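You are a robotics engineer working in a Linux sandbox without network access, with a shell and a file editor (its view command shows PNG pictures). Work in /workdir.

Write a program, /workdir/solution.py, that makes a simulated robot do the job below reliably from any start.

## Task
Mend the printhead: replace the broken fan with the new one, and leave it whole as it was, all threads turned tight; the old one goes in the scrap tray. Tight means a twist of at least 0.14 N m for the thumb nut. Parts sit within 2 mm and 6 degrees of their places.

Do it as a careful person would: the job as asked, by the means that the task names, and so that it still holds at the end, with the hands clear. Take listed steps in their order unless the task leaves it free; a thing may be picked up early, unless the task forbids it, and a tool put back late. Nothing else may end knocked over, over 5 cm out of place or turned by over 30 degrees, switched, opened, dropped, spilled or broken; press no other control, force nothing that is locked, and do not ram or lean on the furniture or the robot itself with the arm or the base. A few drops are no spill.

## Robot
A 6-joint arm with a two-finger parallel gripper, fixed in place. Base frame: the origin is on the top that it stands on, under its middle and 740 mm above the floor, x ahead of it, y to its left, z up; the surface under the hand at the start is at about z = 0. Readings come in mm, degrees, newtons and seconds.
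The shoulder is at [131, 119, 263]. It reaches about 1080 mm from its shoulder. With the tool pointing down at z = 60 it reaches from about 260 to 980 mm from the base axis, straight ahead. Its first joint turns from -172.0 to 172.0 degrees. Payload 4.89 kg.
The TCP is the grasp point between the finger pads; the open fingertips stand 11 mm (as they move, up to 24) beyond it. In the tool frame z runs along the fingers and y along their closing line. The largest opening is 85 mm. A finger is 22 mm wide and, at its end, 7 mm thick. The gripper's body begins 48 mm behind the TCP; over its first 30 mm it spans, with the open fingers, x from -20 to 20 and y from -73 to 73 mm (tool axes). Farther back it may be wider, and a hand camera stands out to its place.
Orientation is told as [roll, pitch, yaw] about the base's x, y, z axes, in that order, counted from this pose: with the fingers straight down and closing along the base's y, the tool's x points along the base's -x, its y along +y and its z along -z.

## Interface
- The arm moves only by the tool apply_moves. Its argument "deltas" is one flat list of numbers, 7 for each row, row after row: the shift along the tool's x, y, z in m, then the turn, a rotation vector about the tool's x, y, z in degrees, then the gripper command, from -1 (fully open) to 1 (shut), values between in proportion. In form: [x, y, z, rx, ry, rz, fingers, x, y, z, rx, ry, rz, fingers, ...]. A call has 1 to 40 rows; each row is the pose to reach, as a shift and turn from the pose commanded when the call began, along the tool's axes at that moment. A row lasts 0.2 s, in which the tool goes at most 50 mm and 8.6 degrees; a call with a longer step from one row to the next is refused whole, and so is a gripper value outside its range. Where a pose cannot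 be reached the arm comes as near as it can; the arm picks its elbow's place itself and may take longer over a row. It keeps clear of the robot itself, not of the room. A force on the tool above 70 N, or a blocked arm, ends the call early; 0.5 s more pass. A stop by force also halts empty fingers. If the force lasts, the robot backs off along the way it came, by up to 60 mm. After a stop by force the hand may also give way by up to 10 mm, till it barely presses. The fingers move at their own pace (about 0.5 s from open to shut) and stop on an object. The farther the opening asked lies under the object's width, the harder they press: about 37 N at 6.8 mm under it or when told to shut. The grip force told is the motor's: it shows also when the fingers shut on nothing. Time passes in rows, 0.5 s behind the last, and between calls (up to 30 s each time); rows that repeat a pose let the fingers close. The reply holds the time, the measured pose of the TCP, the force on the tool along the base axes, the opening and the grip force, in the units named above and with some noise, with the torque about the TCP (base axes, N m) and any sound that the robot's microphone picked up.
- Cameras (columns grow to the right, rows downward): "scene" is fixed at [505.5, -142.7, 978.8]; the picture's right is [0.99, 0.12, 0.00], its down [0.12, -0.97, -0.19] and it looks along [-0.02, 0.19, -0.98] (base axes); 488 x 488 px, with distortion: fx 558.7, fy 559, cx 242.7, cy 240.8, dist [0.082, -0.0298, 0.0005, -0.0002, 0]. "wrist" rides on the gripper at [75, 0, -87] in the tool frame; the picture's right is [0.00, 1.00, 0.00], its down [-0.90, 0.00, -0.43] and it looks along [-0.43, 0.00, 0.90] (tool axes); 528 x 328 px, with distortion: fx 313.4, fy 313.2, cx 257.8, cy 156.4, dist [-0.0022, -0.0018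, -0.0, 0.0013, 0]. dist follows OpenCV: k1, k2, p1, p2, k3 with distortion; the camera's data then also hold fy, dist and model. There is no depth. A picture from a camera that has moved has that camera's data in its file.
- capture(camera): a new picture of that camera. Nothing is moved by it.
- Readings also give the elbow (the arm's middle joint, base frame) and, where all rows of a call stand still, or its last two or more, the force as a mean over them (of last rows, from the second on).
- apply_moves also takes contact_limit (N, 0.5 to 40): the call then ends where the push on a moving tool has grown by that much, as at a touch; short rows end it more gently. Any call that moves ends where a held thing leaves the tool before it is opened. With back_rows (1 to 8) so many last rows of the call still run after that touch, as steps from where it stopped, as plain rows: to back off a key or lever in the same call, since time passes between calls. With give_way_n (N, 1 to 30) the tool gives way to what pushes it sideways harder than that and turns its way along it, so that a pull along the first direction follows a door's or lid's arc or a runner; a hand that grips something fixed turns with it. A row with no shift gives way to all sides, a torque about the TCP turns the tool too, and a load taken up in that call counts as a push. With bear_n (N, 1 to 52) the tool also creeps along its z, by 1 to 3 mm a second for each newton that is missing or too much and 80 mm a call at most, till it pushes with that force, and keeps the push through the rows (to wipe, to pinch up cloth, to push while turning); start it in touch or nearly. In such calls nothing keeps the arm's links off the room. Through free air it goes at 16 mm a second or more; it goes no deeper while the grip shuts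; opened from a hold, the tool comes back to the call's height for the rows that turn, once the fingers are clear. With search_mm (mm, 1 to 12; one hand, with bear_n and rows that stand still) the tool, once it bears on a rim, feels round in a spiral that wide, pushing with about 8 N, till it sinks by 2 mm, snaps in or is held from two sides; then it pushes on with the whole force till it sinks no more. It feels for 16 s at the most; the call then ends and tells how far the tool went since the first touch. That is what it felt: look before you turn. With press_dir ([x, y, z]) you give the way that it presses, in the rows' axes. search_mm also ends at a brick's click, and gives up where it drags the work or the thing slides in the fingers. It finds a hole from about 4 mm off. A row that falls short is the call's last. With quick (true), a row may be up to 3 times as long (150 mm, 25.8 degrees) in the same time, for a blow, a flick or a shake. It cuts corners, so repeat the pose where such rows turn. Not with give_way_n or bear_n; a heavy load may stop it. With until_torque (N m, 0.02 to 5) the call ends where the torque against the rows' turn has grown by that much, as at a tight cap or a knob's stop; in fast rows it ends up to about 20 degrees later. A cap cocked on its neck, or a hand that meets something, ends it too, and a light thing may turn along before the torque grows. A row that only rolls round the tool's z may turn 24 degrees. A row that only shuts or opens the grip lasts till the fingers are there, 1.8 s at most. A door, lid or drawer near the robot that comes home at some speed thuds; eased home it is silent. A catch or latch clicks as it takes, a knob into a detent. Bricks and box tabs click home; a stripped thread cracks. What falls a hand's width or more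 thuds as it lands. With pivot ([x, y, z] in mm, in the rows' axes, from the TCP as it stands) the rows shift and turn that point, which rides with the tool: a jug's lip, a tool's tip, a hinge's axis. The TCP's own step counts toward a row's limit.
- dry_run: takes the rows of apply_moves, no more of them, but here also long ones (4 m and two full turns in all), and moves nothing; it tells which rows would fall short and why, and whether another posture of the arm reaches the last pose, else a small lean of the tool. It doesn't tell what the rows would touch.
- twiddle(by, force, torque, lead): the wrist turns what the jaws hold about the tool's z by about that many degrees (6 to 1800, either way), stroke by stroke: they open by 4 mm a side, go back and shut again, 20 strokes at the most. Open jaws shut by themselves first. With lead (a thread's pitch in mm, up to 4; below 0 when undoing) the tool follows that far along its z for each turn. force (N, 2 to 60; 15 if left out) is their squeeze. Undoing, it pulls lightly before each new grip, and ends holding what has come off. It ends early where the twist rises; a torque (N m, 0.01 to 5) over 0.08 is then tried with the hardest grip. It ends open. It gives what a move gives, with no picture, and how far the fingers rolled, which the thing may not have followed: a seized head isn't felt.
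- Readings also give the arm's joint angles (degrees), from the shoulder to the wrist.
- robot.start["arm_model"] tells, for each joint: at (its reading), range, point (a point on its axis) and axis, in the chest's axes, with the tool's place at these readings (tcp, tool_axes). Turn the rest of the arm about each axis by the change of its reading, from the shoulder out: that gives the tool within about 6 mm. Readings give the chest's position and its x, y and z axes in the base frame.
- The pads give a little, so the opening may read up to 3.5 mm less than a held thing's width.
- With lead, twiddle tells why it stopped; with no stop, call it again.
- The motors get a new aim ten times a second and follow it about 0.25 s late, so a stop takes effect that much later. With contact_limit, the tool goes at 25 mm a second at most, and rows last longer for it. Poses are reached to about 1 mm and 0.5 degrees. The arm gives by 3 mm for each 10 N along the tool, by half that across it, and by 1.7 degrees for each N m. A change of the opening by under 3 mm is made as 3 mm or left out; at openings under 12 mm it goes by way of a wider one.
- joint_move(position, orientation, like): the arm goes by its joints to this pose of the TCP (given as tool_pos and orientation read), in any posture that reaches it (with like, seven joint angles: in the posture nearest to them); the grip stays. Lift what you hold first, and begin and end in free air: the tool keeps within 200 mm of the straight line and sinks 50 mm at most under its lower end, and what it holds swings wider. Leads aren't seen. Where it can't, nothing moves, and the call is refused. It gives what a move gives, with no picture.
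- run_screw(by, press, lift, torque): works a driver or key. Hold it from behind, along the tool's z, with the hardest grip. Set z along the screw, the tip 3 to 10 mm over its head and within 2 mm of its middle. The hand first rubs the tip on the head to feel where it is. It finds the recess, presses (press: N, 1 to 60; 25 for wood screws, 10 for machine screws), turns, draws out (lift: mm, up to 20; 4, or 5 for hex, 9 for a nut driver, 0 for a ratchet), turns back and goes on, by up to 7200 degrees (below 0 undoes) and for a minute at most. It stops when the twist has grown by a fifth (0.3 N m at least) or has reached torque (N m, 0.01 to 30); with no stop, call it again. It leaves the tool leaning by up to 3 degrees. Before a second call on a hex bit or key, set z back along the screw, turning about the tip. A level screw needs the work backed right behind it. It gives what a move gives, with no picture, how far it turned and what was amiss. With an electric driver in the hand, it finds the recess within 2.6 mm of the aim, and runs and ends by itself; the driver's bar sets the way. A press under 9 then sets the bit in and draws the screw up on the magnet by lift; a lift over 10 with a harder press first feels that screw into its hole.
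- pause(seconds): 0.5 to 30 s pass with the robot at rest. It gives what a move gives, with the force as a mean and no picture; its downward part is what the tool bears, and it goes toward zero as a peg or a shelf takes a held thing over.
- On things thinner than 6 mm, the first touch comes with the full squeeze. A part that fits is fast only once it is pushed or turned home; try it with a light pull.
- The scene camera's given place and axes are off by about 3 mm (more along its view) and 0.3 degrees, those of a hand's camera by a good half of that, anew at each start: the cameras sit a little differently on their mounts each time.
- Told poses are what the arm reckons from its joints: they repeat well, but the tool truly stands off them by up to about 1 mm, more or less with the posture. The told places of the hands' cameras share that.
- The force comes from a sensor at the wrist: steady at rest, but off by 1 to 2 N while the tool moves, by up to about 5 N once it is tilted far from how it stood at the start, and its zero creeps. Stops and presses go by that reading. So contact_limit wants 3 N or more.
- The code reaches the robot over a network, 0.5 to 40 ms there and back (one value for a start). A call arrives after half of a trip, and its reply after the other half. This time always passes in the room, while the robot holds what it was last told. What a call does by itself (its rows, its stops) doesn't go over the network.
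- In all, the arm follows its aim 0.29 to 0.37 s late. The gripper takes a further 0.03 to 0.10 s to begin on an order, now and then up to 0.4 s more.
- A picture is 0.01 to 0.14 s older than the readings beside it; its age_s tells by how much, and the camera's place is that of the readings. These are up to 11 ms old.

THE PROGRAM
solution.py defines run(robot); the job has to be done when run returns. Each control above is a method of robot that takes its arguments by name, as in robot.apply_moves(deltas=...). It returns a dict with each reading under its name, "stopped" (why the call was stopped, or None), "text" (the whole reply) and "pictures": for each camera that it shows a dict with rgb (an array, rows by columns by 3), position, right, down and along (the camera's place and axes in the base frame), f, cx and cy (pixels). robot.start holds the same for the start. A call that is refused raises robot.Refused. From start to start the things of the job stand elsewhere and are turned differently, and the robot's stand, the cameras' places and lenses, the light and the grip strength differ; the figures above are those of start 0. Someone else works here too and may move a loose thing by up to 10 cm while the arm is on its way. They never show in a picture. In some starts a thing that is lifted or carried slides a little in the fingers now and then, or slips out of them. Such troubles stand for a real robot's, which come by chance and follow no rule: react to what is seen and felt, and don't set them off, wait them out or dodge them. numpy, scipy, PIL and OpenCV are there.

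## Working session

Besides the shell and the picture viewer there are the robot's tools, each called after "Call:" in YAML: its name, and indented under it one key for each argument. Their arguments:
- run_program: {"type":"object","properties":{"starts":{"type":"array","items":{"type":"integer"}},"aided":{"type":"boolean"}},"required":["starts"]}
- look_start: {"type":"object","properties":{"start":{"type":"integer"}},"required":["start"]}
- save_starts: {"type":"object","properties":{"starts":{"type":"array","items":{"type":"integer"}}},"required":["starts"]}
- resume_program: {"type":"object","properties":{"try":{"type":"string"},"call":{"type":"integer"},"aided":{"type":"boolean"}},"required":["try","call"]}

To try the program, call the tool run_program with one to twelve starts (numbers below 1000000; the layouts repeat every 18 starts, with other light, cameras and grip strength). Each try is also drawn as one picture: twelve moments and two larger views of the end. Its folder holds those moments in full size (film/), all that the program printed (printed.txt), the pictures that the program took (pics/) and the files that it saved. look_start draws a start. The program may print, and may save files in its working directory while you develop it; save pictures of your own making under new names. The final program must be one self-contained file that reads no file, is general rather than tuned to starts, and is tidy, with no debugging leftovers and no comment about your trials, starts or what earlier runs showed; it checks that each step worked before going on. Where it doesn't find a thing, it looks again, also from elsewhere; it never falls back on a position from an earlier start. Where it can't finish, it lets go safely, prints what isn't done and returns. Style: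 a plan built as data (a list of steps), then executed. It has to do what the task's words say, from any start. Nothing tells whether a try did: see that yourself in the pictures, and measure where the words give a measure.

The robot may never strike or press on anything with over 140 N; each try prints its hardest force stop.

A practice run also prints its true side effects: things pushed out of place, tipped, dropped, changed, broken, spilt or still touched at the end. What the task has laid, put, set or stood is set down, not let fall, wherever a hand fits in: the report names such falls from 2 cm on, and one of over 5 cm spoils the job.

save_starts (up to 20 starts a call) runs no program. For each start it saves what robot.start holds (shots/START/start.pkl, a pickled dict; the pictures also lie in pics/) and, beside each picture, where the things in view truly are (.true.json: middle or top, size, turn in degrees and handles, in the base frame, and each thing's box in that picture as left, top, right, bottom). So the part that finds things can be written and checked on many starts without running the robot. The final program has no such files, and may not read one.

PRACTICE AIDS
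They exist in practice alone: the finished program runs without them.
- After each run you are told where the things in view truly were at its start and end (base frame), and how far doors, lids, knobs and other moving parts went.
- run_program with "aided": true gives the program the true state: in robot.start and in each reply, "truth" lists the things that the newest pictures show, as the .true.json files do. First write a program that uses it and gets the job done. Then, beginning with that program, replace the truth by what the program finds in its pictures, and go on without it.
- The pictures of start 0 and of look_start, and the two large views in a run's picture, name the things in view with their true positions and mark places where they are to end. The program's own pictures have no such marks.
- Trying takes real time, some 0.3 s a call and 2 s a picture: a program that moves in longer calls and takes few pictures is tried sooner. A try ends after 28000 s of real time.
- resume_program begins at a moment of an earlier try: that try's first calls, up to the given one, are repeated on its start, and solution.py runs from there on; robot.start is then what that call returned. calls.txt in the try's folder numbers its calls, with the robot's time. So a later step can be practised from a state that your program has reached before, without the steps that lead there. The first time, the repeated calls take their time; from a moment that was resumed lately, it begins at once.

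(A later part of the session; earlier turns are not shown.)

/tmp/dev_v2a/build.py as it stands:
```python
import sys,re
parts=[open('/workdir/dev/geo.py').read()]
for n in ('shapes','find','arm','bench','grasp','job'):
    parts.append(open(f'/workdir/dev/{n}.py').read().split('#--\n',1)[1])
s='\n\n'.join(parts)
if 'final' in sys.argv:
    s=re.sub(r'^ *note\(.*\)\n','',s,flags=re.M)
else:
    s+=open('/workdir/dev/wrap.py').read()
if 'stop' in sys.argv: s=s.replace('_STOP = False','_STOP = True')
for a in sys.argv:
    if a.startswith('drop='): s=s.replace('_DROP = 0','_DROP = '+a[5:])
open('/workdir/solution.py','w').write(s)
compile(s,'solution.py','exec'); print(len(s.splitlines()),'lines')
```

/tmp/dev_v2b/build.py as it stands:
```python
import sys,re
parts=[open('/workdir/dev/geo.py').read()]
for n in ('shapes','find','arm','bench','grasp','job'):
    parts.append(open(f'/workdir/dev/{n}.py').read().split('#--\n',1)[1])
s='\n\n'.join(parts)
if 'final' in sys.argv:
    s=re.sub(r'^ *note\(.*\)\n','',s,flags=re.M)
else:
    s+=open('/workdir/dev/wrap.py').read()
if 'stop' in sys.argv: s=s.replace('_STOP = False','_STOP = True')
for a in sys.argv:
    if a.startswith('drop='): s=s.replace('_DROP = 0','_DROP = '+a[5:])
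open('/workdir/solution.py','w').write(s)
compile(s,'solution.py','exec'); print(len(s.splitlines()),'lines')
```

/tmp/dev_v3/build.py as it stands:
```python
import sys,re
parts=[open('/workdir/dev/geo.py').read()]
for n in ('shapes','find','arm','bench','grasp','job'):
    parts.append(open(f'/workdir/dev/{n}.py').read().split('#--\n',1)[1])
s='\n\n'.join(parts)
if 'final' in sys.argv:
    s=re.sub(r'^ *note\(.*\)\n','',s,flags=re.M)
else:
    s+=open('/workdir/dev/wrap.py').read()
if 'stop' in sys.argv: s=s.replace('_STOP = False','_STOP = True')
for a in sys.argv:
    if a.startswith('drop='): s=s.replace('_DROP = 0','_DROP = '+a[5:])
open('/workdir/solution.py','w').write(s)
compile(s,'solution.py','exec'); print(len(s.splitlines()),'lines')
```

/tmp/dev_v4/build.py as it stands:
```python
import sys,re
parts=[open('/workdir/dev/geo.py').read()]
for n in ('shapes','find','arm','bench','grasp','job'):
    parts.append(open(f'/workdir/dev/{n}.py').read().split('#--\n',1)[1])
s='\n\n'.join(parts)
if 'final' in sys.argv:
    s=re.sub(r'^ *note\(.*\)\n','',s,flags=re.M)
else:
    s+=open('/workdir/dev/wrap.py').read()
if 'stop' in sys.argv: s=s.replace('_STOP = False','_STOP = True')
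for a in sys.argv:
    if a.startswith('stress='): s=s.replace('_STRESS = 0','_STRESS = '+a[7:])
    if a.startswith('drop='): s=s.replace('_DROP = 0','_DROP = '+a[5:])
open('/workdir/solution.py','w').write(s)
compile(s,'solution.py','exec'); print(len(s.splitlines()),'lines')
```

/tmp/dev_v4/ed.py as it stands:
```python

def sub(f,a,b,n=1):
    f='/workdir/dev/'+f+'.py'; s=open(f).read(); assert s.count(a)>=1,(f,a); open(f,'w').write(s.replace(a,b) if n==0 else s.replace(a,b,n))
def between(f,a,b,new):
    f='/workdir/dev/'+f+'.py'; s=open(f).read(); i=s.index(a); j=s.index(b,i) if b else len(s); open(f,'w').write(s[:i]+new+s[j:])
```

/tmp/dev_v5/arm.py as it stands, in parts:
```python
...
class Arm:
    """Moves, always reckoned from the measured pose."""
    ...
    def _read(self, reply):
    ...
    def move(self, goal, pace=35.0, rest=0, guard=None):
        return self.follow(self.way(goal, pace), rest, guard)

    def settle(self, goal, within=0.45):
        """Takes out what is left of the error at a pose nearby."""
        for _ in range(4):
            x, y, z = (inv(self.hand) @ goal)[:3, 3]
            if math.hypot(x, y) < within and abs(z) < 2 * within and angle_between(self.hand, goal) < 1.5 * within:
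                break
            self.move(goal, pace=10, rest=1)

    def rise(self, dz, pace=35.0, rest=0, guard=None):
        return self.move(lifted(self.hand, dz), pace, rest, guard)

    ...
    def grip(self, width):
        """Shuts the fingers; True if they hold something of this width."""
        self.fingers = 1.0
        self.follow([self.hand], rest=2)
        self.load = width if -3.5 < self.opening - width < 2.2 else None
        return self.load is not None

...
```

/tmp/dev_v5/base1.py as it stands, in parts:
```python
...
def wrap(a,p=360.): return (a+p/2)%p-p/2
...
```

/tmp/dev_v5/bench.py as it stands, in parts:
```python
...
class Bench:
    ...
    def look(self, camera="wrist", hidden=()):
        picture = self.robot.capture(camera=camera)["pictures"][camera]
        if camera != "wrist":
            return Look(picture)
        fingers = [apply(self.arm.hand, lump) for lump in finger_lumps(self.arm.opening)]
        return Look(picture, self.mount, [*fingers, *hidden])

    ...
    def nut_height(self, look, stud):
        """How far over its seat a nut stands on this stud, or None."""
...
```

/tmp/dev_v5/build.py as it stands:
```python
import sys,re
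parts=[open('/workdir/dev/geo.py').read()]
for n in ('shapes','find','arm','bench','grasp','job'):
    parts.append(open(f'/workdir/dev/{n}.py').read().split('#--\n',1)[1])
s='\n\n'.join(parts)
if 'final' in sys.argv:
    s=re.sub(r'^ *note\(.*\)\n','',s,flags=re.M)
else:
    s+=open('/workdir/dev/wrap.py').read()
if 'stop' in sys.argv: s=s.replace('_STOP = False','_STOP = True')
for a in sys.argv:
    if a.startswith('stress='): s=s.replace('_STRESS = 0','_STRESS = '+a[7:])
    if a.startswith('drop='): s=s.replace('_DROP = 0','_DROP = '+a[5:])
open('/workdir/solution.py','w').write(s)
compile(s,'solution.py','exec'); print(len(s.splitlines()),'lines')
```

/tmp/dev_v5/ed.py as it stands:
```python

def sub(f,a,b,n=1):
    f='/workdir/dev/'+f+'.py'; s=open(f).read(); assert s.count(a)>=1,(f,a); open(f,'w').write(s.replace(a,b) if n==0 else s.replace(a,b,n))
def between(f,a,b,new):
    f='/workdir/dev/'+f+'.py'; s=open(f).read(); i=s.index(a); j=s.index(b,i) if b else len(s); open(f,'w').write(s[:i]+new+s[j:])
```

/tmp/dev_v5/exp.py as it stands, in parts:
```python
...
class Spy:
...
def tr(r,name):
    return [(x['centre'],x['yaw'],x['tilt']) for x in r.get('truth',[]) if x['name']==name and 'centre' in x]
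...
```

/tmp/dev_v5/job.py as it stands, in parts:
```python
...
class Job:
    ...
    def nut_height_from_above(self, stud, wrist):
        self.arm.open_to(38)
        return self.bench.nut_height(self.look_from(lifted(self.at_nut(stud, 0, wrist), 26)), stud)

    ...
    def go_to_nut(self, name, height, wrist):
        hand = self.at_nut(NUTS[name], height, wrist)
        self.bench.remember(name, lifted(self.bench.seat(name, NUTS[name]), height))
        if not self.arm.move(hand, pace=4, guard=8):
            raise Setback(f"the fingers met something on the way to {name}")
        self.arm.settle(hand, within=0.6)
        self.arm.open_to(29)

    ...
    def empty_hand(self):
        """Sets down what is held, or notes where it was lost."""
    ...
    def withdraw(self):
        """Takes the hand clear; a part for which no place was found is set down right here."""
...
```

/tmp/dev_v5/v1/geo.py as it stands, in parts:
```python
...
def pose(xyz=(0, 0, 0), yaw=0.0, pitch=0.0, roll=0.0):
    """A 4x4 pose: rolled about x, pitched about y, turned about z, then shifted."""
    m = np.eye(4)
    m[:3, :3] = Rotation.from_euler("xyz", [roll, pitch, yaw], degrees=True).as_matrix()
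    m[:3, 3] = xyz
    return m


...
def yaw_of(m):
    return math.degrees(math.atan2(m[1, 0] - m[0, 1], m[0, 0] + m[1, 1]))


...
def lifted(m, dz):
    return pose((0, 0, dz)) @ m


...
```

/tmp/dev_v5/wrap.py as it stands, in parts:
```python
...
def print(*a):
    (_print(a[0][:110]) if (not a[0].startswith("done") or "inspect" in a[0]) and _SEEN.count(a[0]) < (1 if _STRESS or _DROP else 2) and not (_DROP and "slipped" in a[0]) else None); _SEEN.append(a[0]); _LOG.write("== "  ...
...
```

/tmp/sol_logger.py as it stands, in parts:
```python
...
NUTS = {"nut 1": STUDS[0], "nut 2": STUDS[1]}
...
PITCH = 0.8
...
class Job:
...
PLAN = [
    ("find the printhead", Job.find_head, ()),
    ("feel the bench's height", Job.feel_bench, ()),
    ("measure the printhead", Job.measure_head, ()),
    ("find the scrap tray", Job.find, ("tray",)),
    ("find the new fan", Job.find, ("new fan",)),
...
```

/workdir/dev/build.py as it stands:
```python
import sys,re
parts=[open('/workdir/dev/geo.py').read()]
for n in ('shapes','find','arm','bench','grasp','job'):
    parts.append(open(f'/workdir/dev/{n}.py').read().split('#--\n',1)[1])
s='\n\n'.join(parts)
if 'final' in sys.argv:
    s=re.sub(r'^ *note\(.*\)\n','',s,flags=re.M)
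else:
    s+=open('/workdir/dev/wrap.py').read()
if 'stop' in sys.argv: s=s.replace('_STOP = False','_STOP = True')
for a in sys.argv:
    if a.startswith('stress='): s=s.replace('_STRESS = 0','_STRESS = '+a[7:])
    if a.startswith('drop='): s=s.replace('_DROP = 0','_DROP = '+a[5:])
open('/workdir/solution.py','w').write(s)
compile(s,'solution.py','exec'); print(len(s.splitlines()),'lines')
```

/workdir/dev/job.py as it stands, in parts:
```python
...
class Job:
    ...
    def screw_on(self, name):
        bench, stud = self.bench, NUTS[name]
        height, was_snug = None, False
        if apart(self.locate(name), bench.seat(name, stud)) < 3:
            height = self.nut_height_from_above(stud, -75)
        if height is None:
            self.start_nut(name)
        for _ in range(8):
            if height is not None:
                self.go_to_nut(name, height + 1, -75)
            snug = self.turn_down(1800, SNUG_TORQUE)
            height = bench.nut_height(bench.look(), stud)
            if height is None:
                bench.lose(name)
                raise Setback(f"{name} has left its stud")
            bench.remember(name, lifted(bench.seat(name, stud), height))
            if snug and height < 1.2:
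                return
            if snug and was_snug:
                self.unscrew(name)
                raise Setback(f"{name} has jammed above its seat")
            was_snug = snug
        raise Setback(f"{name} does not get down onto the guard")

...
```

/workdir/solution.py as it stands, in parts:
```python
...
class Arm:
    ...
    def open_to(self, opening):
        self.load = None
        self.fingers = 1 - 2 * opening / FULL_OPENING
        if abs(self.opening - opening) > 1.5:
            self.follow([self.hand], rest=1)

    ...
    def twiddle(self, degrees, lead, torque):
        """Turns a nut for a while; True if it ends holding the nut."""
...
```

```bash
cd /workdir && python3 dev/build.py final && cat >> solution.py <<'E'


def run(robot):
    job = Job(robot); job_arm = job.arm
    import builtins
    for title, step, arguments in PLAN[:6]:
        job.empty_hand(); step(job, *arguments)
    f = open("tw.txt", "w"); stops = []
    for cycle in range(20):
        name = ("nut 1", "nut 2")[cycle // 10]; stud = NUTS[name]
        offset = cycle % 2
        height = job.nut_height_from_above(stud, 75) or 0
        for by, wrist in ((-900, 75), (1800, -75)):
            job.go_to_nut(name, height + offset, wrist)
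            before = job.arm.at
            job.arm.twiddle(by, PITCH, 0.5 if by < 0 else 0.2)
            f.write(f"{offset} {by} {height:.1f} {(job.arm.at - before).round(1).tolist()} {job.arm.joints[6]} {job.arm.stopped[:50]}\n"); f.flush()
            if "limit" in job.arm.stopped: stops.append((offset, by))
            job.arm.open_to(33)
            height = job.bench.nut_height(job.bench.look(), stud) or 0
    print(stops)
    job.withdraw()
E
```

```text
1884 lines
```

Call:
run_program:
  starts: [112,122,101,113,114,116,117,120]
  aided: true

```text
start 112: the program ran to its end; ended at 2741 s after 334 calls; force stops 0; side effects: none; picture: runs/045_start112/film.png
truly, at the start (base frame, mm): new fan middle [641.0, 158.0, 8.0], turned -104.0 degrees; fan duct middle [520.0, 80.0, 68.0], turned 0.0 degrees; fan guard middle [510.0, 80.0, 79.0], turned 0.0 degrees; thumb nut middle [530.0, 100.0, 91.0], turned 0.0 degrees; thumb nut middle [490.0, 60.0, 91.0], turned 0.0 degrees; broken fan middle [510.0, 80.0, 54.0], turned 0.0 degrees; scrap tray top [722.0, 31.0, 4.0], turned 171.0 degrees; leaflet middle [500.0, 333.0, 133.0], turned -1.0 degrees; scrap tray middle [722.0, 31.0, 15.0], turned 171.0 degrees
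truly, at the end (base frame, mm): new fan middle [641.0, 158.0, 8.0], turned -104.0 degrees; fan duct middle [519.0, 80.0, 68.0], turned 0.0 degrees; fan guard middle [510.0, 80.0, 79.0], turned 0.0 degrees; thumb nut middle [530.0, 100.0, 91.0], turned -18.0 degrees; thumb nut middle [490.0, 60.0, 91.0], turned -34.0 degrees; broken fan middle [510.0, 80.0, 53.0], turned 0.0 degrees; scrap tray top [722.0, 31.0, 4.0], turned 171.0 degrees; leaflet middle [500.0, 333.0, 133.0], turned -1.0 degrees; scrap tray middle [722.0, 31.0, 15.0], turned 171.0 degrees
[]

start 122: the program ran to its end; ended at 2731 s after 345 calls; force stops 0; side effects: none; picture: runs/045_start122/film.png
truly, at the start (base frame, mm): new fan middle [530.0, -29.0, 8.0], turned -150.0 degrees; fan duct middle [470.0, 80.0, 68.0], turned 0.0 degrees; fan guard middle [460.0, 80.0, 79.0], turned 0.0 degrees; thumb nut middle [480.0, 100.0, 91.0], turned 0.0 degrees; thumb nut middle [440.0, 60.0, 91.0], turned 0.0 degrees; broken fan middle [460.0, 80.0, 54.0], turned 0.0 degrees; scrap tray top [720.0, 85.0, 4.0], turned 0.0 degrees; leaflet middle [455.0, 327.0, 133.0], turned 19.0 degrees; thing middle [20.0, 374.0, 83.0], turned 180.0 degrees
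truly, at the end (base frame, mm): new fan middle [530.0, -29.0, 8.0], turned -150.0 degrees; fan duct middle [470.0, 80.0, 68.0], turned 0.0 degrees; fan guard middle [460.0, 80.0, 79.0], turned 0.0 degrees; thumb nut middle [480.0, 100.0, 91.0], turned -34.0 degrees; thumb nut middle [440.0, 60.0, 91.0], turned -22.0 degrees; broken fan middle [460.0, 80.0, 53.0], turned 0.0 degrees; scrap tray top [720.0, 85.0, 4.0], turned 0.0 degrees; leaflet middle [455.0, 327.0, 133.0], turned 19.0 degrees; scrap tray middle [720.0, 85.0, 15.0], turned 0.0 degrees
[]

start 101: the program ran to its end; ended at 2759 s after 344 calls; force stops 0; side effects: none; picture: runs/045_start101/film.png
truly, at the start (base frame, mm): new fan middle [312.0, -306.0, 8.0], turned 84.0 degrees; fan duct middle [424.0, -240.0, 68.0], turned -45.0 degrees; fan guard middle [417.0, -233.0, 79.0], turned -45.0 degrees; thumb nut middle [445.0, -233.0, 91.0], turned -45.0 degrees; thumb nut middle [389.0, -233.0, 91.0], turned -45.0 degrees; broken fan middle [417.0, -233.0, 54.0], turned -45.0 degrees; scrap tray top [557.0, -392.0, 4.0], turned -99.0 degrees; scrap tray middle [557.0, -392.0, 15.0], turned -99.0 degrees
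truly, at the end (base frame, mm): new fan middle [312.0, -306.0, 8.0], turned 84.0 degrees; fan duct middle [424.0, -240.0, 68.0], turned -45.0 degrees; fan guard middle [417.0, -233.0, 79.0], turned -45.0 degrees; thumb nut middle [445.0, -233.0, 91.0], turned -74.0 degrees; thumb nut middle [389.0, -233.0, 91.0], turned -64.0 degrees; broken fan middle [417.0, -233.0, 53.0], turned -45.0 degrees; scrap tray top [557.0, -392.0, 4.0], turned -99.0 degrees; scrap tray middle [557.0, -392.0, 15.0], turned -99.0 degrees; leaflet middle [624.0, 21.0, 133.0], turned -52.0 degrees
[]

start 113: the program ran to its end; ended at 2796 s after 352 calls; force stops 0; side effects: none; picture: runs/045_start113/film.png
truly, at the start (base frame, mm): new fan middle [165.0, -540.0, 8.0], turned -83.0 degrees; fan duct middle [180.0, -419.0, 68.0], turned -90.0 degrees; fan guard middle [180.0, -410.0, 79.0], turned -90.0 degrees; thumb nut middle [200.0, -430.0, 91.0], turned -90.0 degrees; thumb nut middle [160.0, -390.0, 91.0], turned -90.0 degrees; broken fan middle [180.0, -410.0, 54.0], turned -90.0 degrees; scrap tray top [185.0, -670.0, 4.0], turned -90.0 degrees; scrap tray middle [185.0, -670.0, 15.0], turned -90.0 degrees
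truly, at the end (base frame, mm): new fan middle [165.0, -540.0, 8.0], turned -83.0 degrees; fan duct middle [180.0, -419.0, 68.0], turned -90.0 degrees; fan guard middle [180.0, -410.0, 79.0], turned -90.0 degrees; thumb nut middle [200.0, -430.0, 91.0], turned -124.0 degrees; thumb nut middle [160.0, -390.0, 91.0], turned -108.0 degrees; broken fan middle [180.0, -410.0, 53.0], turned -90.0 degrees; scrap tray top [185.0, -670.0, 4.0], turned -90.0 degrees; leaflet middle [479.0, -449.0, 133.0], turned -84.0 degrees; scrap tray middle [185.0, -670.0, 15.0], turned -90.0 degrees
[]

start 114: the program ran to its end; ended at 2705 s after 342 calls; force stops 0; side effects: none; picture: runs/045_start114/film.png
truly, at the start (base frame, mm): new fan middle [467.0, -314.0, 8.0], turned 53.0 degrees; fan duct middle [353.0, -311.0, 68.0], turned -45.0 degrees; fan guard middle [346.0, -304.0, 79.0], turned -45.0 degrees; thumb nut middle [375.0, -304.0, 91.0], turned -45.0 degrees; thumb nut middle [318.0, -304.0, 91.0], turned -45.0 degrees; broken fan middle [346.0, -304.0, 54.0], turned -45.0 degrees; scrap tray top [433.0, -455.0, 4.0], turned 69.0 degrees; scrap tray middle [433.0, -455.0, 15.0], turned 69.0 degrees
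truly, at the end (base frame, mm): new fan middle [467.0, -314.0, 8.0], turned 53.0 degrees; fan duct middle [353.0, -311.0, 68.0], turned -45.0 degrees; fan guard middle [346.0, -304.0, 79.0], turned -45.0 degrees; thumb nut middle [375.0, -304.0, 91.0], turned -65.0 degrees; thumb nut middle [318.0, -304.0, 91.0], turned -65.0 degrees; broken fan middle [346.0, -304.0, 53.0], turned -45.0 degrees; scrap tray top [433.0, -455.0, 4.0], turned 69.0 degrees; scrap tray middle [433.0, -455.0, 15.0], turned 69.0 degrees; leaflet middle [603.0, -144.0, 133.0], turned -37.0 degrees
[]

start 116: the program ran to its end; ended at 2857 s after 337 calls; force stops 1, the hardest at 70 N; side effects: none; picture: runs/045_start116/film.png
truly, at the start (base frame, mm): new fan middle [634.0, 139.0, 8.0], turned -128.0 degrees; fan duct middle [520.0, 80.0, 68.0], turned 0.0 degrees; fan guard middle [510.0, 80.0, 79.0], turned 0.0 degrees; thumb nut middle [530.0, 100.0, 91.0], turned 0.0 degrees; thumb nut middle [490.0, 60.0, 91.0], turned 0.0 degrees; broken fan middle [510.0, 80.0, 54.0], turned 0.0 degrees; scrap tray top [770.0, 85.0, 4.0], turned 0.0 degrees; leaflet middle [600.0, 383.0, 133.0], turned 5.0 degrees; thing middle [70.0, 374.0, 83.0], turned 180.0 degrees
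truly, at the end (base frame, mm): new fan middle [634.0, 139.0, 8.0], turned -128.0 degrees; fan duct middle [520.0, 80.0, 68.0], turned 0.0 degrees; fan guard middle [510.0, 80.0, 79.0], turned 0.0 degrees; thumb nut middle [530.0, 100.0, 91.0], turned -27.0 degrees; thumb nut middle [490.0, 60.0, 91.0], turned -19.0 degrees; broken fan middle [510.0, 80.0, 53.0], turned 0.0 degrees; scrap tray top [770.0, 85.0, 4.0], turned 0.0 degrees; scrap tray middle [770.0, 85.0, 15.0], turned 0.0 degrees; leaflet middle [600.0, 383.0, 133.0], turned 5.0 degrees
[(1, 1800)]

start 117: the program ran to its end; ended at 2785 s after 340 calls; force stops 0; side effects: none; picture: runs/045_start117/film.png
truly, at the start (base frame, mm): new fan middle [547.0, -369.0, 8.0], turned -9.0 degrees; fan duct middle [424.0, -311.0, 68.0], turned -45.0 degrees; fan guard middle [417.0, -304.0, 79.0], turned -45.0 degrees; thumb nut middle [445.0, -304.0, 91.0], turned -45.0 degrees; thumb nut middle [389.0, -304.0, 91.0], turned -45.0 degrees; broken fan middle [417.0, -304.0, 54.0], turned -45.0 degrees; scrap tray top [605.0, -484.0, 4.0], turned -45.0 degrees; leaflet middle [586.0, -76.0, 133.0], turned -40.0 degrees
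truly, at the end (base frame, mm): new fan middle [547.0, -369.0, 8.0], turned -9.0 degrees; fan duct middle [424.0, -311.0, 68.0], turned -45.0 degrees; fan guard middle [417.0, -304.0, 79.0], turned -45.0 degrees; thumb nut middle [445.0, -304.0, 91.0], turned -62.0 degrees; thumb nut middle [389.0, -304.0, 91.0], turned -64.0 degrees; broken fan middle [417.0, -304.0, 53.0], turned -45.0 degrees; scrap tray top [605.0, -484.0, 4.0], turned -45.0 degrees; leaflet middle [586.0, -76.0, 133.0], turned -40.0 degrees; scrap tray middle [605.0, -484.0, 15.0], turned -45.0 degrees
[]

start 120: the program ran to its end; ended at 2871 s after 325 calls; force stops 0; side effects: none; picture: runs/045_start120/film.png
truly, at the start (base frame, mm): new fan middle [67.0, 725.0, 8.0], turned -50.0 degrees; fan duct middle [180.0, 781.0, 68.0], turned -90.0 degrees; fan guard middle [180.0, 790.0, 79.0], turned -90.0 degrees; thumb nut middle [200.0, 770.0, 91.0], turned -90.0 degrees; thumb nut middle [160.0, 810.0, 91.0], turned -90.0 degrees; broken fan middle [180.0, 790.0, 54.0], turned -90.0 degrees; scrap tray top [185.0, 530.0, 4.0], turned -90.0 degrees; thing middle [504.0, 330.0, 83.0], turned 90.0 degrees
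truly, at the end (base frame, mm): new fan middle [67.0, 725.0, 8.0], turned -50.0 degrees; fan duct middle [180.0, 781.0, 68.0], turned -90.0 degrees; fan guard middle [180.0, 790.0, 79.0], turned -90.0 degrees; thumb nut middle [200.0, 770.0, 91.0], turned -119.0 degrees; thumb nut middle [160.0, 810.0, 91.0], turned -114.0 degrees; broken fan middle [180.0, 790.0, 53.0], turned -90.0 degrees; scrap tray top [185.0, 530.0, 4.0], turned -90.0 degrees; leaflet middle [475.0, 788.0, 133.0], turned -93.0 degrees; scrap tray middle [185.0, 530.0, 15.0], turned -90.0 degrees
[]
```

```bash
cd /workdir/dev && cat > p1.py <<'E'
from ed import *
sub('job','self.go_to_nut(name, height + 1, -75)','self.go_to_nut(name, height, -75)')
E
python3 p1.py && cd .. && python3 dev/build.py final && diff /tmp/solution_v5.py solution.py; grep -c "def run" solution.py; tail -16 solution.py; cp solution.py /tmp/solution_v6.py; rm -rf /tmp/dev_v6; cp -r dev /tmp/dev_v6
```

```text
1884 lines
1772c1772
<                 self.go_to_nut(name, height + 1, -75)
---
>                 self.go_to_nut(name, height, -75)
1
            patience -= 1 if isinstance(trouble, Setback) else 5
    return False


def run(robot):
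    job = Job(robot)
    for number, (title, step, arguments) in enumerate(PLAN):
        if not attempt(job, title, step, arguments):
            print("Not done: " + "; ".join(entry[0] for entry in PLAN[number:]))
            break
        print(f"done: {title}")
    attempt(job, "empty the hand", Job.empty_hand, ())
    try:
        job.withdraw()
    except (Setback, robot.Refused) as trouble:
        print(f"Not done: withdraw the hand ({trouble})")
```

Call:
run_program:
  starts: [124,125,126,127,128,129,130,131,132,133]

```text
start 124: the program ran to its end; ended at 1189 s after 505 calls; force stops 0; side effects: none; picture: runs/046_start124/film.png
truly, at the start (base frame, mm): new fan middle [443.0, 214.0, 8.0], turned 61.0 degrees; fan duct middle [520.0, 80.0, 68.0], turned 0.0 degrees; fan guard middle [510.0, 80.0, 79.0], turned 0.0 degrees; thumb nut middle [530.0, 100.0, 91.0], turned 0.0 degrees; thumb nut middle [490.0, 60.0, 91.0], turned 0.0 degrees; broken fan middle [510.0, 80.0, 54.0], turned 0.0 degrees; scrap tray top [770.0, 85.0, 4.0], turned 0.0 degrees; scrap tray middle [770.0, 85.0, 15.0], turned 0.0 degrees; leaflet middle [603.0, 388.0, 133.0], turned 0.0 degrees
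truly, at the end (base frame, mm): new fan middle [510.0, 80.0, 53.0], turned 0.0 degrees; fan duct middle [520.0, 80.0, 68.0], turned 0.0 degrees; fan guard middle [510.0, 80.0, 79.0], turned 0.0 degrees; thumb nut middle [530.0, 100.0, 91.0], turned 71.0 degrees; thumb nut middle [490.0, 60.0, 91.0], turned 0.0 degrees; broken fan middle [771.0, 85.0, 12.0], turned 0.0 degrees; scrap tray top [770.0, 85.0, 4.0], turned 0.0 degrees; scrap tray middle [770.0, 85.0, 15.0], turned 0.0 degrees; leaflet middle [603.0, 388.0, 133.0], turned 0.0 degrees
done: find the printhead
done: feel the bench's height
done: measure the printhead
done: find the scrap tray
done: find the new fan
done: note what else stands on the bench
done: undo the first nut
done: lay the first nut aside
done: undo the second nut
done: lay the second nut aside
done: take the guard off
done: take the duct off
done: put the broken fan in the scrap tray
done: fit the new fan
done: fit the duct
done: fit the guard
screw the first nut on: the part slipped out of the fingers
screw the first nut on: the part slipped out of the fingers
done: screw the first nut on
done: screw the second nut on
done: tighten the first nut
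done: tighten the second nut
done: inspect the printhead

start 125: the program ran to its end; ended at 1036 s after 480 calls; force stops 0; side effects: none; picture: runs/046_start125/film.png
truly, at the start (base frame, mm): new fan middle [96.0, -481.0, 8.0], turned 154.0 degrees; fan duct middle [180.0, -419.0, 68.0], turned -90.0 degrees; fan guard middle [180.0, -410.0, 79.0], turned -90.0 degrees; thumb nut middle [200.0, -430.0, 91.0], turned -90.0 degrees; thumb nut middle [160.0, -390.0, 91.0], turned -90.0 degrees; broken fan middle [180.0, -410.0, 54.0], turned -90.0 degrees; scrap tray top [274.0, -517.0, 4.0], turned 30.0 degrees; leaflet middle [495.0, -481.0, 133.0], turned -92.0 degrees; thing middle [474.0, 30.0, 83.0], turned 90.0 degrees
truly, at the end (base frame, mm): new fan middle [180.0, -410.0, 53.0], turned -180.0 degrees; fan duct middle [180.0, -420.0, 68.0], turned -90.0 degrees; fan guard middle [180.0, -410.0, 79.0], turned -90.0 degrees; thumb nut middle [200.0, -430.0, 91.0], turned -76.0 degrees; thumb nut middle [160.0, -390.0, 91.0], turned -84.0 degrees; broken fan middle [273.0, -518.0, 12.0], turned -150.0 degrees; scrap tray top [274.0, -517.0, 4.0], turned 30.0 degrees; scrap tray middle [274.0, -517.0, 15.0], turned 30.0 degrees; leaflet middle [495.0, -481.0, 133.0], turned -92.0 degrees
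done: find the printhead
done: feel the bench's height
done: measure the printhead
done: find the scrap tray
done: find the new fan
done: note what else stands on the bench
done: undo the first nut
done: lay the first nut aside
done: undo the second nut
done: lay the second nut aside
done: take the guard off
done: take the duct off
done: put the broken fan in the scrap tray
done: fit the new fan
done: fit the duct
done: fit the guard
done: screw the first nut on
done: screw the second nut on
done: tighten the first nut
done: tighten the second nut
done: inspect the printhead

start 126: the program ran to its end; ended at 1059 s after 430 calls; force stops 0; side effects: none; picture: runs/046_start126/film.png
truly, at the start (base frame, mm): new fan middle [582.0, 179.0, 8.0], turned -107.0 degrees; fan duct middle [470.0, 130.0, 68.0], turned 0.0 degrees; fan guard middle [460.0, 130.0, 79.0], turned 0.0 degrees; thumb nut middle [480.0, 150.0, 91.0], turned 0.0 degrees; thumb nut middle [440.0, 110.0, 91.0], turned 0.0 degrees; broken fan middle [460.0, 130.0, 54.0], turned 0.0 degrees; scrap tray top [644.0, 32.0, 4.0], turned 138.0 degrees; scrap tray middle [644.0, 32.0, 15.0], turned 138.0 degrees
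truly, at the end (base frame, mm): new fan middle [460.0, 130.0, 53.0], turned -90.0 degrees; fan duct middle [470.0, 130.0, 68.0], turned 0.0 degrees; fan guard middle [460.0, 130.0, 79.0], turned 0.0 degrees; thumb nut middle [480.0, 150.0, 91.0], turned 12.0 degrees; thumb nut middle [440.0, 110.0, 91.0], turned 104.0 degrees; broken fan middle [645.0, 31.0, 12.0], turned -42.0 degrees; scrap tray top [644.0, 32.0, 4.0], turned 138.0 degrees; leaflet middle [384.0, 369.0, 133.0], turned 9.0 degrees; scrap tray middle [644.0, 32.0, 15.0], turned 138.0 degrees
done: find the printhead
done: feel the bench's height
done: measure the printhead
done: find the scrap tray
done: find the new fan
done: note what else stands on the bench
done: undo the first nut
done: lay the first nut aside
done: undo the second nut
done: lay the second nut aside
done: take the guard off
done: take the duct off
done: put the broken fan in the scrap tray
done: fit the new fan
done: fit the duct
done: fit the guard
done: screw the first nut on
done: screw the second nut on
done: tighten the first nut
done: tighten the second nut
done: inspect the printhead

start 127: the program ran to its end; ended at 1022 s after 412 calls; force stops 0; side effects: none; picture: runs/046_start127/film.png
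truly, at the start (base frame, mm): new fan middle [373.0, 279.0, 8.0], turned -33.0 degrees; fan duct middle [420.0, 130.0, 68.0], turned 0.0 degrees; fan guard middle [410.0, 130.0, 79.0], turned 0.0 degrees; thumb nut middle [430.0, 150.0, 91.0], turned 0.0 degrees; thumb nut middle [390.0, 110.0, 91.0], turned 0.0 degrees; broken fan middle [410.0, 130.0, 54.0], turned 0.0 degrees; scrap tray top [632.0, 158.0, 4.0], turned 70.0 degrees; scrap tray middle [632.0, 158.0, 15.0], turned 70.0 degrees; leaflet middle [482.0, 446.0, 133.0], turned 5.0 degrees
truly, at the end (base frame, mm): new fan middle [410.0, 130.0, 53.0], turned -180.0 degrees; fan duct middle [420.0, 130.0, 68.0], turned 0.0 degrees; fan guard middle [410.0, 130.0, 79.0], turned 0.0 degrees; thumb nut middle [430.0, 150.0, 91.0], turned 9.0 degrees; thumb nut middle [390.0, 110.0, 91.0], turned 34.0 degrees; broken fan middle [632.0, 158.0, 12.0], turned 70.0 degrees; scrap tray top [632.0, 158.0, 4.0], turned 70.0 degrees; scrap tray middle [632.0, 158.0, 15.0], turned 70.0 degrees; leaflet middle [482.0, 446.0, 133.0], turned 5.0 degrees
done: find the printhead
done: feel the bench's height
done: measure the printhead
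done: find the scrap tray
done: find the new fan
done: note what else stands on the bench
done: undo the first nut
done: lay the first nut aside
done: undo the second nut
done: lay the second nut aside
done: take the guard off
done: take the duct off
done: put the broken fan in the scrap tray
done: fit the new fan
done: fit the duct
done: fit the guard
done: screw the first nut on
done: screw the second nut on
done: tighten the first nut
done: tighten the second nut
done: inspect the printhead

start 128: the program ran to its end; ended at 1051 s after 529 calls; force stops 0; side effects: none; picture: runs/046_start128/film.png
truly, at the start (base frame, mm): new fan middle [64.0, -517.0, 8.0], turned -40.0 degrees; fan duct middle [180.0, -469.0, 68.0], turned -90.0 degrees; fan guard middle [180.0, -460.0, 79.0], turned -90.0 degrees; thumb nut middle [200.0, -480.0, 91.0], turned -90.0 degrees; thumb nut middle [160.0, -440.0, 91.0], turned -90.0 degrees; broken fan middle [180.0, -460.0, 54.0], turned -90.0 degrees; scrap tray top [166.0, -688.0, 4.0], turned -6.0 degrees; leaflet middle [414.0, -479.0, 133.0], turned -99.0 degrees; thing middle [475.0, -20.0, 83.0], turned 90.0 degrees
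truly, at the end (base frame, mm): new fan middle [180.0, -460.0, 53.0], turned 0.0 degrees; fan duct middle [180.0, -470.0, 68.0], turned -90.0 degrees; fan guard middle [180.0, -460.0, 79.0], turned -90.0 degrees; thumb nut middle [200.0, -480.0, 91.0], turned -84.0 degrees; thumb nut middle [160.0, -440.0, 91.0], turned -78.0 degrees; broken fan middle [167.0, -687.0, 12.0], turned -6.0 degrees; scrap tray top [166.0, -688.0, 4.0], turned -6.0 degrees; leaflet middle [414.0, -479.0, 133.0], turned -99.0 degrees; scrap tray middle [166.0, -688.0, 15.0], turned -6.0 degrees
done: find the printhead
done: feel the bench's height
done: measure the printhead
done: find the scrap tray
done: find the new fan
done: note what else stands on the bench
done: undo the first nut
done: lay the first nut aside
done: undo the second nut
done: lay the second nut aside
done: take the guard off
done: take the duct off
done: put the broken fan in the scrap tray
done: fit the new fan
done: fit the duct
done: fit the guard
done: screw the first nut on
done: screw the second nut on
done: tighten the first nut
done: tighten the second nut
done: inspect the printhead

start 129: the program ran to its end; ended at 1062 s after 372 calls; force stops 0; side effects: none; picture: runs/046_start129/film.png
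truly, at the start (base frame, mm): new fan middle [303.0, 674.0, 8.0], turned -111.0 degrees; fan duct middle [180.0, 780.0, 68.0], turned -90.0 degrees; fan guard middle [180.0, 790.0, 79.0], turned -90.0 degrees; thumb nut middle [200.0, 770.0, 91.0], turned -90.0 degrees; thumb nut middle [160.0, 810.0, 91.0], turned -90.0 degrees; broken fan middle [180.0, 790.0, 54.0], turned -90.0 degrees; scrap tray top [108.0, 581.0, 4.0], turned 18.0 degrees; scrap tray middle [108.0, 581.0, 15.0], turned 18.0 degrees
truly, at the end (base frame, mm): new fan middle [180.0, 790.0, 53.0], turned -90.0 degrees; fan duct middle [180.0, 781.0, 68.0], turned -90.0 degrees; fan guard middle [180.0, 790.0, 79.0], turned -90.0 degrees; thumb nut middle [200.0, 770.0, 91.0], turned -63.0 degrees; thumb nut middle [160.0, 810.0, 91.0], turned 56.0 degrees; broken fan middle [108.0, 582.0, 12.0], turned -162.0 degrees; scrap tray top [108.0, 581.0, 4.0], turned 18.0 degrees; scrap tray middle [108.0, 581.0, 15.0], turned 18.0 degrees; leaflet middle [501.0, 841.0, 133.0], turned -80.0 degrees
done: find the printhead
done: feel the bench's height
done: measure the printhead
done: find the scrap tray
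done: find the new fan
done: note what else stands on the bench
done: undo the first nut
done: lay the first nut aside
done: undo the second nut
done: lay the second nut aside
done: take the guard off
done: take the duct off
done: put the broken fan in the scrap tray
done: fit the new fan
done: fit the duct
done: fit the guard
done: screw the first nut on
done: screw the second nut on
done: tighten the first nut
done: tighten the second nut
done: inspect the printhead

start 130: the program ran to its end; ended at 1031 s after 395 calls; force stops 0; side effects: none; picture: runs/046_start130/film.png
truly, at the start (base frame, mm): new fan middle [641.0, 158.0, 8.0], turned -104.0 degrees; fan duct middle [520.0, 80.0, 68.0], turned 0.0 degrees; fan guard middle [510.0, 80.0, 79.0], turned 0.0 degrees; thumb nut middle [530.0, 100.0, 91.0], turned 0.0 degrees; thumb nut middle [490.0, 60.0, 91.0], turned 0.0 degrees; broken fan middle [510.0, 80.0, 54.0], turned 0.0 degrees; scrap tray top [722.0, 31.0, 4.0], turned 171.0 degrees; scrap tray middle [722.0, 31.0, 15.0], turned 171.0 degrees
truly, at the end (base frame, mm): new fan middle [510.0, 80.0, 53.0], turned 180.0 degrees; fan duct middle [520.0, 80.0, 68.0], turned 0.0 degrees; fan guard middle [510.0, 80.0, 79.0], turned 0.0 degrees; thumb nut middle [530.0, 100.0, 91.0], turned 29.0 degrees; thumb nut middle [490.0, 60.0, 91.0], turned 27.0 degrees; broken fan middle [723.0, 30.0, 12.0], turned -9.0 degrees; scrap tray top [722.0, 31.0, 4.0], turned 171.0 degrees; leaflet middle [500.0, 333.0, 133.0], turned -1.0 degrees; scrap tray middle [722.0, 31.0, 15.0], turned 171.0 degrees
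done: find the printhead
done: feel the bench's height
done: measure the printhead
done: find the scrap tray
done: find the new fan
done: note what else stands on the bench
done: undo the first nut
done: lay the first nut aside
done: undo the second nut
done: lay the second nut aside
done: take the guard off
done: take the duct off
done: put the broken fan in the scrap tray
done: fit the new fan
done: fit the duct
done: fit the guard
done: screw the first nut on
done: screw the second nut on
done: tighten the first nut
done: tighten the second nut
done: inspect the printhead

start 131: the program ran to its end; ended at 1048 s after 466 calls; force stops 0; side effects: none; picture: runs/046_start131/film.png
truly, at the start (base frame, mm): new fan middle [165.0, -540.0, 8.0], turned -83.0 degrees; fan duct middle [180.0, -420.0, 68.0], turned -90.0 degrees; fan guard middle [180.0, -410.0, 79.0], turned -90.0 degrees; thumb nut middle [200.0, -430.0, 91.0], turned -90.0 degrees; thumb nut middle [160.0, -390.0, 91.0], turned -90.0 degrees; broken fan middle [180.0, -410.0, 54.0], turned -90.0 degrees; scrap tray top [185.0, -670.0, 4.0], turned -90.0 degrees; leaflet middle [479.0, -449.0, 133.0], turned -84.0 degrees; scrap tray middle [185.0, -670.0, 15.0], turned -90.0 degrees
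truly, at the end (base frame, mm): new fan middle [180.0, -410.0, 53.0], turned -90.0 degrees; fan duct middle [180.0, -420.0, 68.0], turned -90.0 degrees; fan guard middle [180.0, -410.0, 79.0], turned -90.0 degrees; thumb nut middle [200.0, -430.0, 91.0], turned -83.0 degrees; thumb nut middle [160.0, -390.0, 91.0], turned -80.0 degrees; broken fan middle [185.0, -671.0, 12.0], turned -90.0 degrees; scrap tray top [185.0, -670.0, 4.0], turned -90.0 degrees; leaflet middle [479.0, -449.0, 133.0], turned -84.0 degrees; scrap tray middle [185.0, -670.0, 15.0], turned -90.0 degrees
done: find the printhead
done: feel the bench's height
done: measure the printhead
done: find the scrap tray
done: find the new fan
done: note what else stands on the bench
done: undo the first nut
done: lay the first nut aside
done: undo the second nut
done: lay the second nut aside
done: take the guard off
done: take the duct off
done: put the broken fan in the scrap tray
done: fit the new fan
done: fit the duct
done: fit the guard
done: screw the first nut on
done: screw the second nut on
done: tighten the first nut
done: tighten the second nut
done: inspect the printhead

start 132: the program ran to its end; ended at 1058 s after 395 calls; force stops 0; side effects: none; picture: runs/046_start132/film.png
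truly, at the start (base frame, mm): new fan middle [467.0, -314.0, 8.0], turned 53.0 degrees; fan duct middle [353.0, -311.0, 68.0], turned -45.0 degrees; fan guard middle [346.0, -304.0, 79.0], turned -45.0 degrees; thumb nut middle [375.0, -304.0, 91.0], turned -45.0 degrees; thumb nut middle [318.0, -304.0, 91.0], turned -45.0 degrees; broken fan middle [346.0, -304.0, 54.0], turned -45.0 degrees; scrap tray top [433.0, -455.0, 4.0], turned 69.0 degrees; scrap tray middle [433.0, -455.0, 15.0], turned 69.0 degrees
truly, at the end (base frame, mm): new fan middle [346.0, -305.0, 53.0], turned 45.0 degrees; fan duct middle [353.0, -311.0, 68.0], turned -45.0 degrees; fan guard middle [346.0, -304.0, 79.0], turned -45.0 degrees; thumb nut middle [375.0, -304.0, 91.0], turned -118.0 degrees; thumb nut middle [318.0, -304.0, 91.0], turned -40.0 degrees; broken fan middle [434.0, -456.0, 12.0], turned -111.0 degrees; scrap tray top [433.0, -455.0, 4.0], turned 69.0 degrees; scrap tray middle [433.0, -455.0, 15.0], turned 69.0 degrees; leaflet middle [603.0, -144.0, 133.0], turned -37.0 degrees
done: find the printhead
done: feel the bench's height
done: measure the printhead
done: find the scrap tray
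done: find the new fan
done: note what else stands on the bench
done: undo the first nut
done: lay the first nut aside
done: undo the second nut
done: lay the second nut aside
done: take the guard off
done: take the duct off
done: put the broken fan in the scrap tray
done: fit the new fan
done: fit the duct
done: fit the guard
done: screw the first nut on
done: screw the second nut on
done: tighten the first nut
done: tighten the second nut
done: inspect the printhead

start 133: the program ran to its end; ended at 1029 s after 418 calls; force stops 0; side effects: none; picture: runs/046_start133/film.png
truly, at the start (base frame, mm): new fan middle [546.0, -333.0, 8.0], turned 45.0 degrees; fan duct middle [495.0, -240.0, 68.0], turned -45.0 degrees; fan guard middle [488.0, -233.0, 79.0], turned -45.0 degrees; thumb nut middle [516.0, -233.0, 91.0], turned -45.0 degrees; thumb nut middle [460.0, -233.0, 91.0], turned -45.0 degrees; broken fan middle [488.0, -233.0, 54.0], turned -45.0 degrees; scrap tray top [675.0, -414.0, 4.0], turned -45.0 degrees; leaflet middle [714.0, -145.0, 133.0], turned -49.0 degrees; thing middle [385.0, 286.0, 83.0], turned 135.0 degrees
truly, at the end (base frame, mm): new fan middle [488.0, -233.0, 53.0], turned 45.0 degrees; fan duct middle [494.0, -240.0, 68.0], turned -45.0 degrees; fan guard middle [488.0, -233.0, 79.0], turned -45.0 degrees; thumb nut middle [516.0, -233.0, 91.0], turned 49.0 degrees; thumb nut middle [460.0, -233.0, 91.0], turned -14.0 degrees; broken fan middle [676.0, -414.0, 12.0], turned -45.0 degrees; scrap tray top [675.0, -414.0, 4.0], turned -45.0 degrees; leaflet middle [714.0, -145.0, 133.0], turned -49.0 degrees; scrap tray middle [675.0, -414.0, 15.0], turned -45.0 degrees
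done: find the printhead
done: feel the bench's height
done: measure the printhead
done: find the scrap tray
done: find the new fan
done: note what else stands on the bench
done: undo the first nut
done: lay the first nut aside
done: undo the second nut
done: lay the second nut aside
done: take the guard off
done: take the duct off
done: put the broken fan in the scrap tray
done: fit the new fan
done: fit the duct
done: fit the guard
done: screw the first nut on
done: screw the second nut on
done: tighten the first nut
done: tighten the second nut
done: inspect the printhead
```

```bash
cd /workdir && cat > /tmp/x2.py <<'E'
def run(robot):
    spy=Spy(robot); arm=Arm(spy)
    nuts=tr(robot.capture(camera="wrist"),"thumb nut")
    for c,_,_ in nuts:
        def yaw():
            l=[n for n in tr(robot.capture(camera="wrist"),"thumb nut") if abs(n[0][0]-c[0])+abs(n[0][1]-c[1])<5]
            return l[0][1] if l else np.nan
        arm.open_to(34)
        hand=pose((c[0],c[1],112.3),yaw_of(arm.hand))
        arm.move(lifted(hand,26),rest=2); arm.move(hand,pace=4,guard=8); arm.settle(hand,0.6); arm.open_to(29)
        t0=robot.pause(seconds=1)["wrist_torque"][2]; y0=yaw(); arm.grip(22); out=[]
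        for k in range(14):
            robot.apply_moves(deltas=[0,0,0,0,0,1.0,1]*3)
            t=robot.pause(seconds=.6)["wrist_torque"][2]-t0; d=wrap(y0-yaw())
            out.append(f"{t:.2f}/{d:.0f}")
            if d>=4: break
        print("torque/turned:"," ".join(out))
        arm._read(robot.pause(seconds=.5)); arm.open_to(34); arm.rise(26)
E
python3 dev/exp.py /tmp/x2.py; for s in 124 126 129 132; do tail -1 runs/046_start$s/calls.txt; done
```

```text
505 1188.7 s apply_moves
430 1058.7 s apply_moves
372 1061.8 s apply_moves
395 1057.8 s apply_moves
```

Call:
resume_program:
  try: "046_start126"
  call: 430
  aided: true

```text
start 126: the program ran to its end; ended at 1140 s after 93 calls; force stops 0; side effects: none; picture: runs/047_start126/film.png
truly, at the start (base frame, mm): new fan middle [582.0, 179.0, 8.0], turned -107.0 degrees; fan duct middle [470.0, 130.0, 68.0], turned 0.0 degrees; fan guard middle [460.0, 130.0, 79.0], turned 0.0 degrees; thumb nut middle [480.0, 150.0, 91.0], turned 0.0 degrees; thumb nut middle [440.0, 110.0, 91.0], turned 0.0 degrees; broken fan middle [460.0, 130.0, 54.0], turned 0.0 degrees; scrap tray top [644.0, 32.0, 4.0], turned 138.0 degrees; scrap tray middle [644.0, 32.0, 15.0], turned 138.0 degrees
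truly, at the end (base frame, mm): new fan middle [460.0, 130.0, 53.0], turned -90.0 degrees; fan duct middle [470.0, 130.0, 68.0], turned 0.0 degrees; fan guard middle [460.0, 130.0, 79.0], turned 0.0 degrees; thumb nut middle [480.0, 150.0, 91.0], turned 9.0 degrees; thumb nut middle [440.0, 110.0, 91.0], turned 100.0 degrees; broken fan middle [645.0, 31.0, 12.0], turned -42.0 degrees; scrap tray top [644.0, 32.0, 4.0], turned 138.0 degrees; scrap tray middle [644.0, 32.0, 15.0], turned 138.0 degrees; leaflet middle [384.0, 369.0, 133.0], turned 9.0 degrees
torque/turned: -0.03/0 0.14/0 0.00/0 0.01/1 0.05/1 0.00/2 0.13/2 0.12/2 0.02/3 0.03/3 0.03/4
torque/turned: 0.04/0 0.00/0 0.09/0 0.07/0 0.04/1 0.10/1 0.01/1 0.11/1 0.13/2 0.17/2 0.09/3 0.03/3 0.07/4
```

Call:
resume_program:
  try: "046_start129"
  call: 372
  aided: true

```text
start 129: the program ran to its end; ended at 1156 s after 105 calls; force stops 0; side effects: none; picture: runs/048_start129/film.png
truly, at the start (base frame, mm): new fan middle [303.0, 674.0, 8.0], turned -111.0 degrees; fan duct middle [180.0, 780.0, 68.0], turned -90.0 degrees; fan guard middle [180.0, 790.0, 79.0], turned -90.0 degrees; thumb nut middle [200.0, 770.0, 91.0], turned -90.0 degrees; thumb nut middle [160.0, 810.0, 91.0], turned -90.0 degrees; broken fan middle [180.0, 790.0, 54.0], turned -90.0 degrees; scrap tray top [108.0, 581.0, 4.0], turned 18.0 degrees; scrap tray middle [108.0, 581.0, 15.0], turned 18.0 degrees
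truly, at the end (base frame, mm): new fan middle [180.0, 790.0, 53.0], turned -90.0 degrees; fan duct middle [180.0, 781.0, 68.0], turned -90.0 degrees; fan guard middle [180.0, 790.0, 79.0], turned -90.0 degrees; thumb nut middle [200.0, 770.0, 91.0], turned -65.0 degrees; thumb nut middle [160.0, 810.0, 91.0], turned 54.0 degrees; broken fan middle [108.0, 582.0, 12.0], turned -162.0 degrees; scrap tray top [108.0, 581.0, 4.0], turned 18.0 degrees; scrap tray middle [108.0, 581.0, 15.0], turned 18.0 degrees; leaflet middle [501.0, 841.0, 133.0], turned -80.0 degrees
torque/turned: 0.04/1 0.02/1 -0.01/1 0.00/1 0.02/1 0.02/1 0.07/2 0.06/2 -0.01/2 0.02/2 0.02/2 0.06/2 0.03/2 0.12/2
torque/turned: 0.07/0 0.04/0 0.03/0 0.02/1 0.07/1 0.08/1 0.05/2 0.03/2 -0.03/2 0.00/2 0.05/2 0.05/2 0.04/2 0.10/2
```

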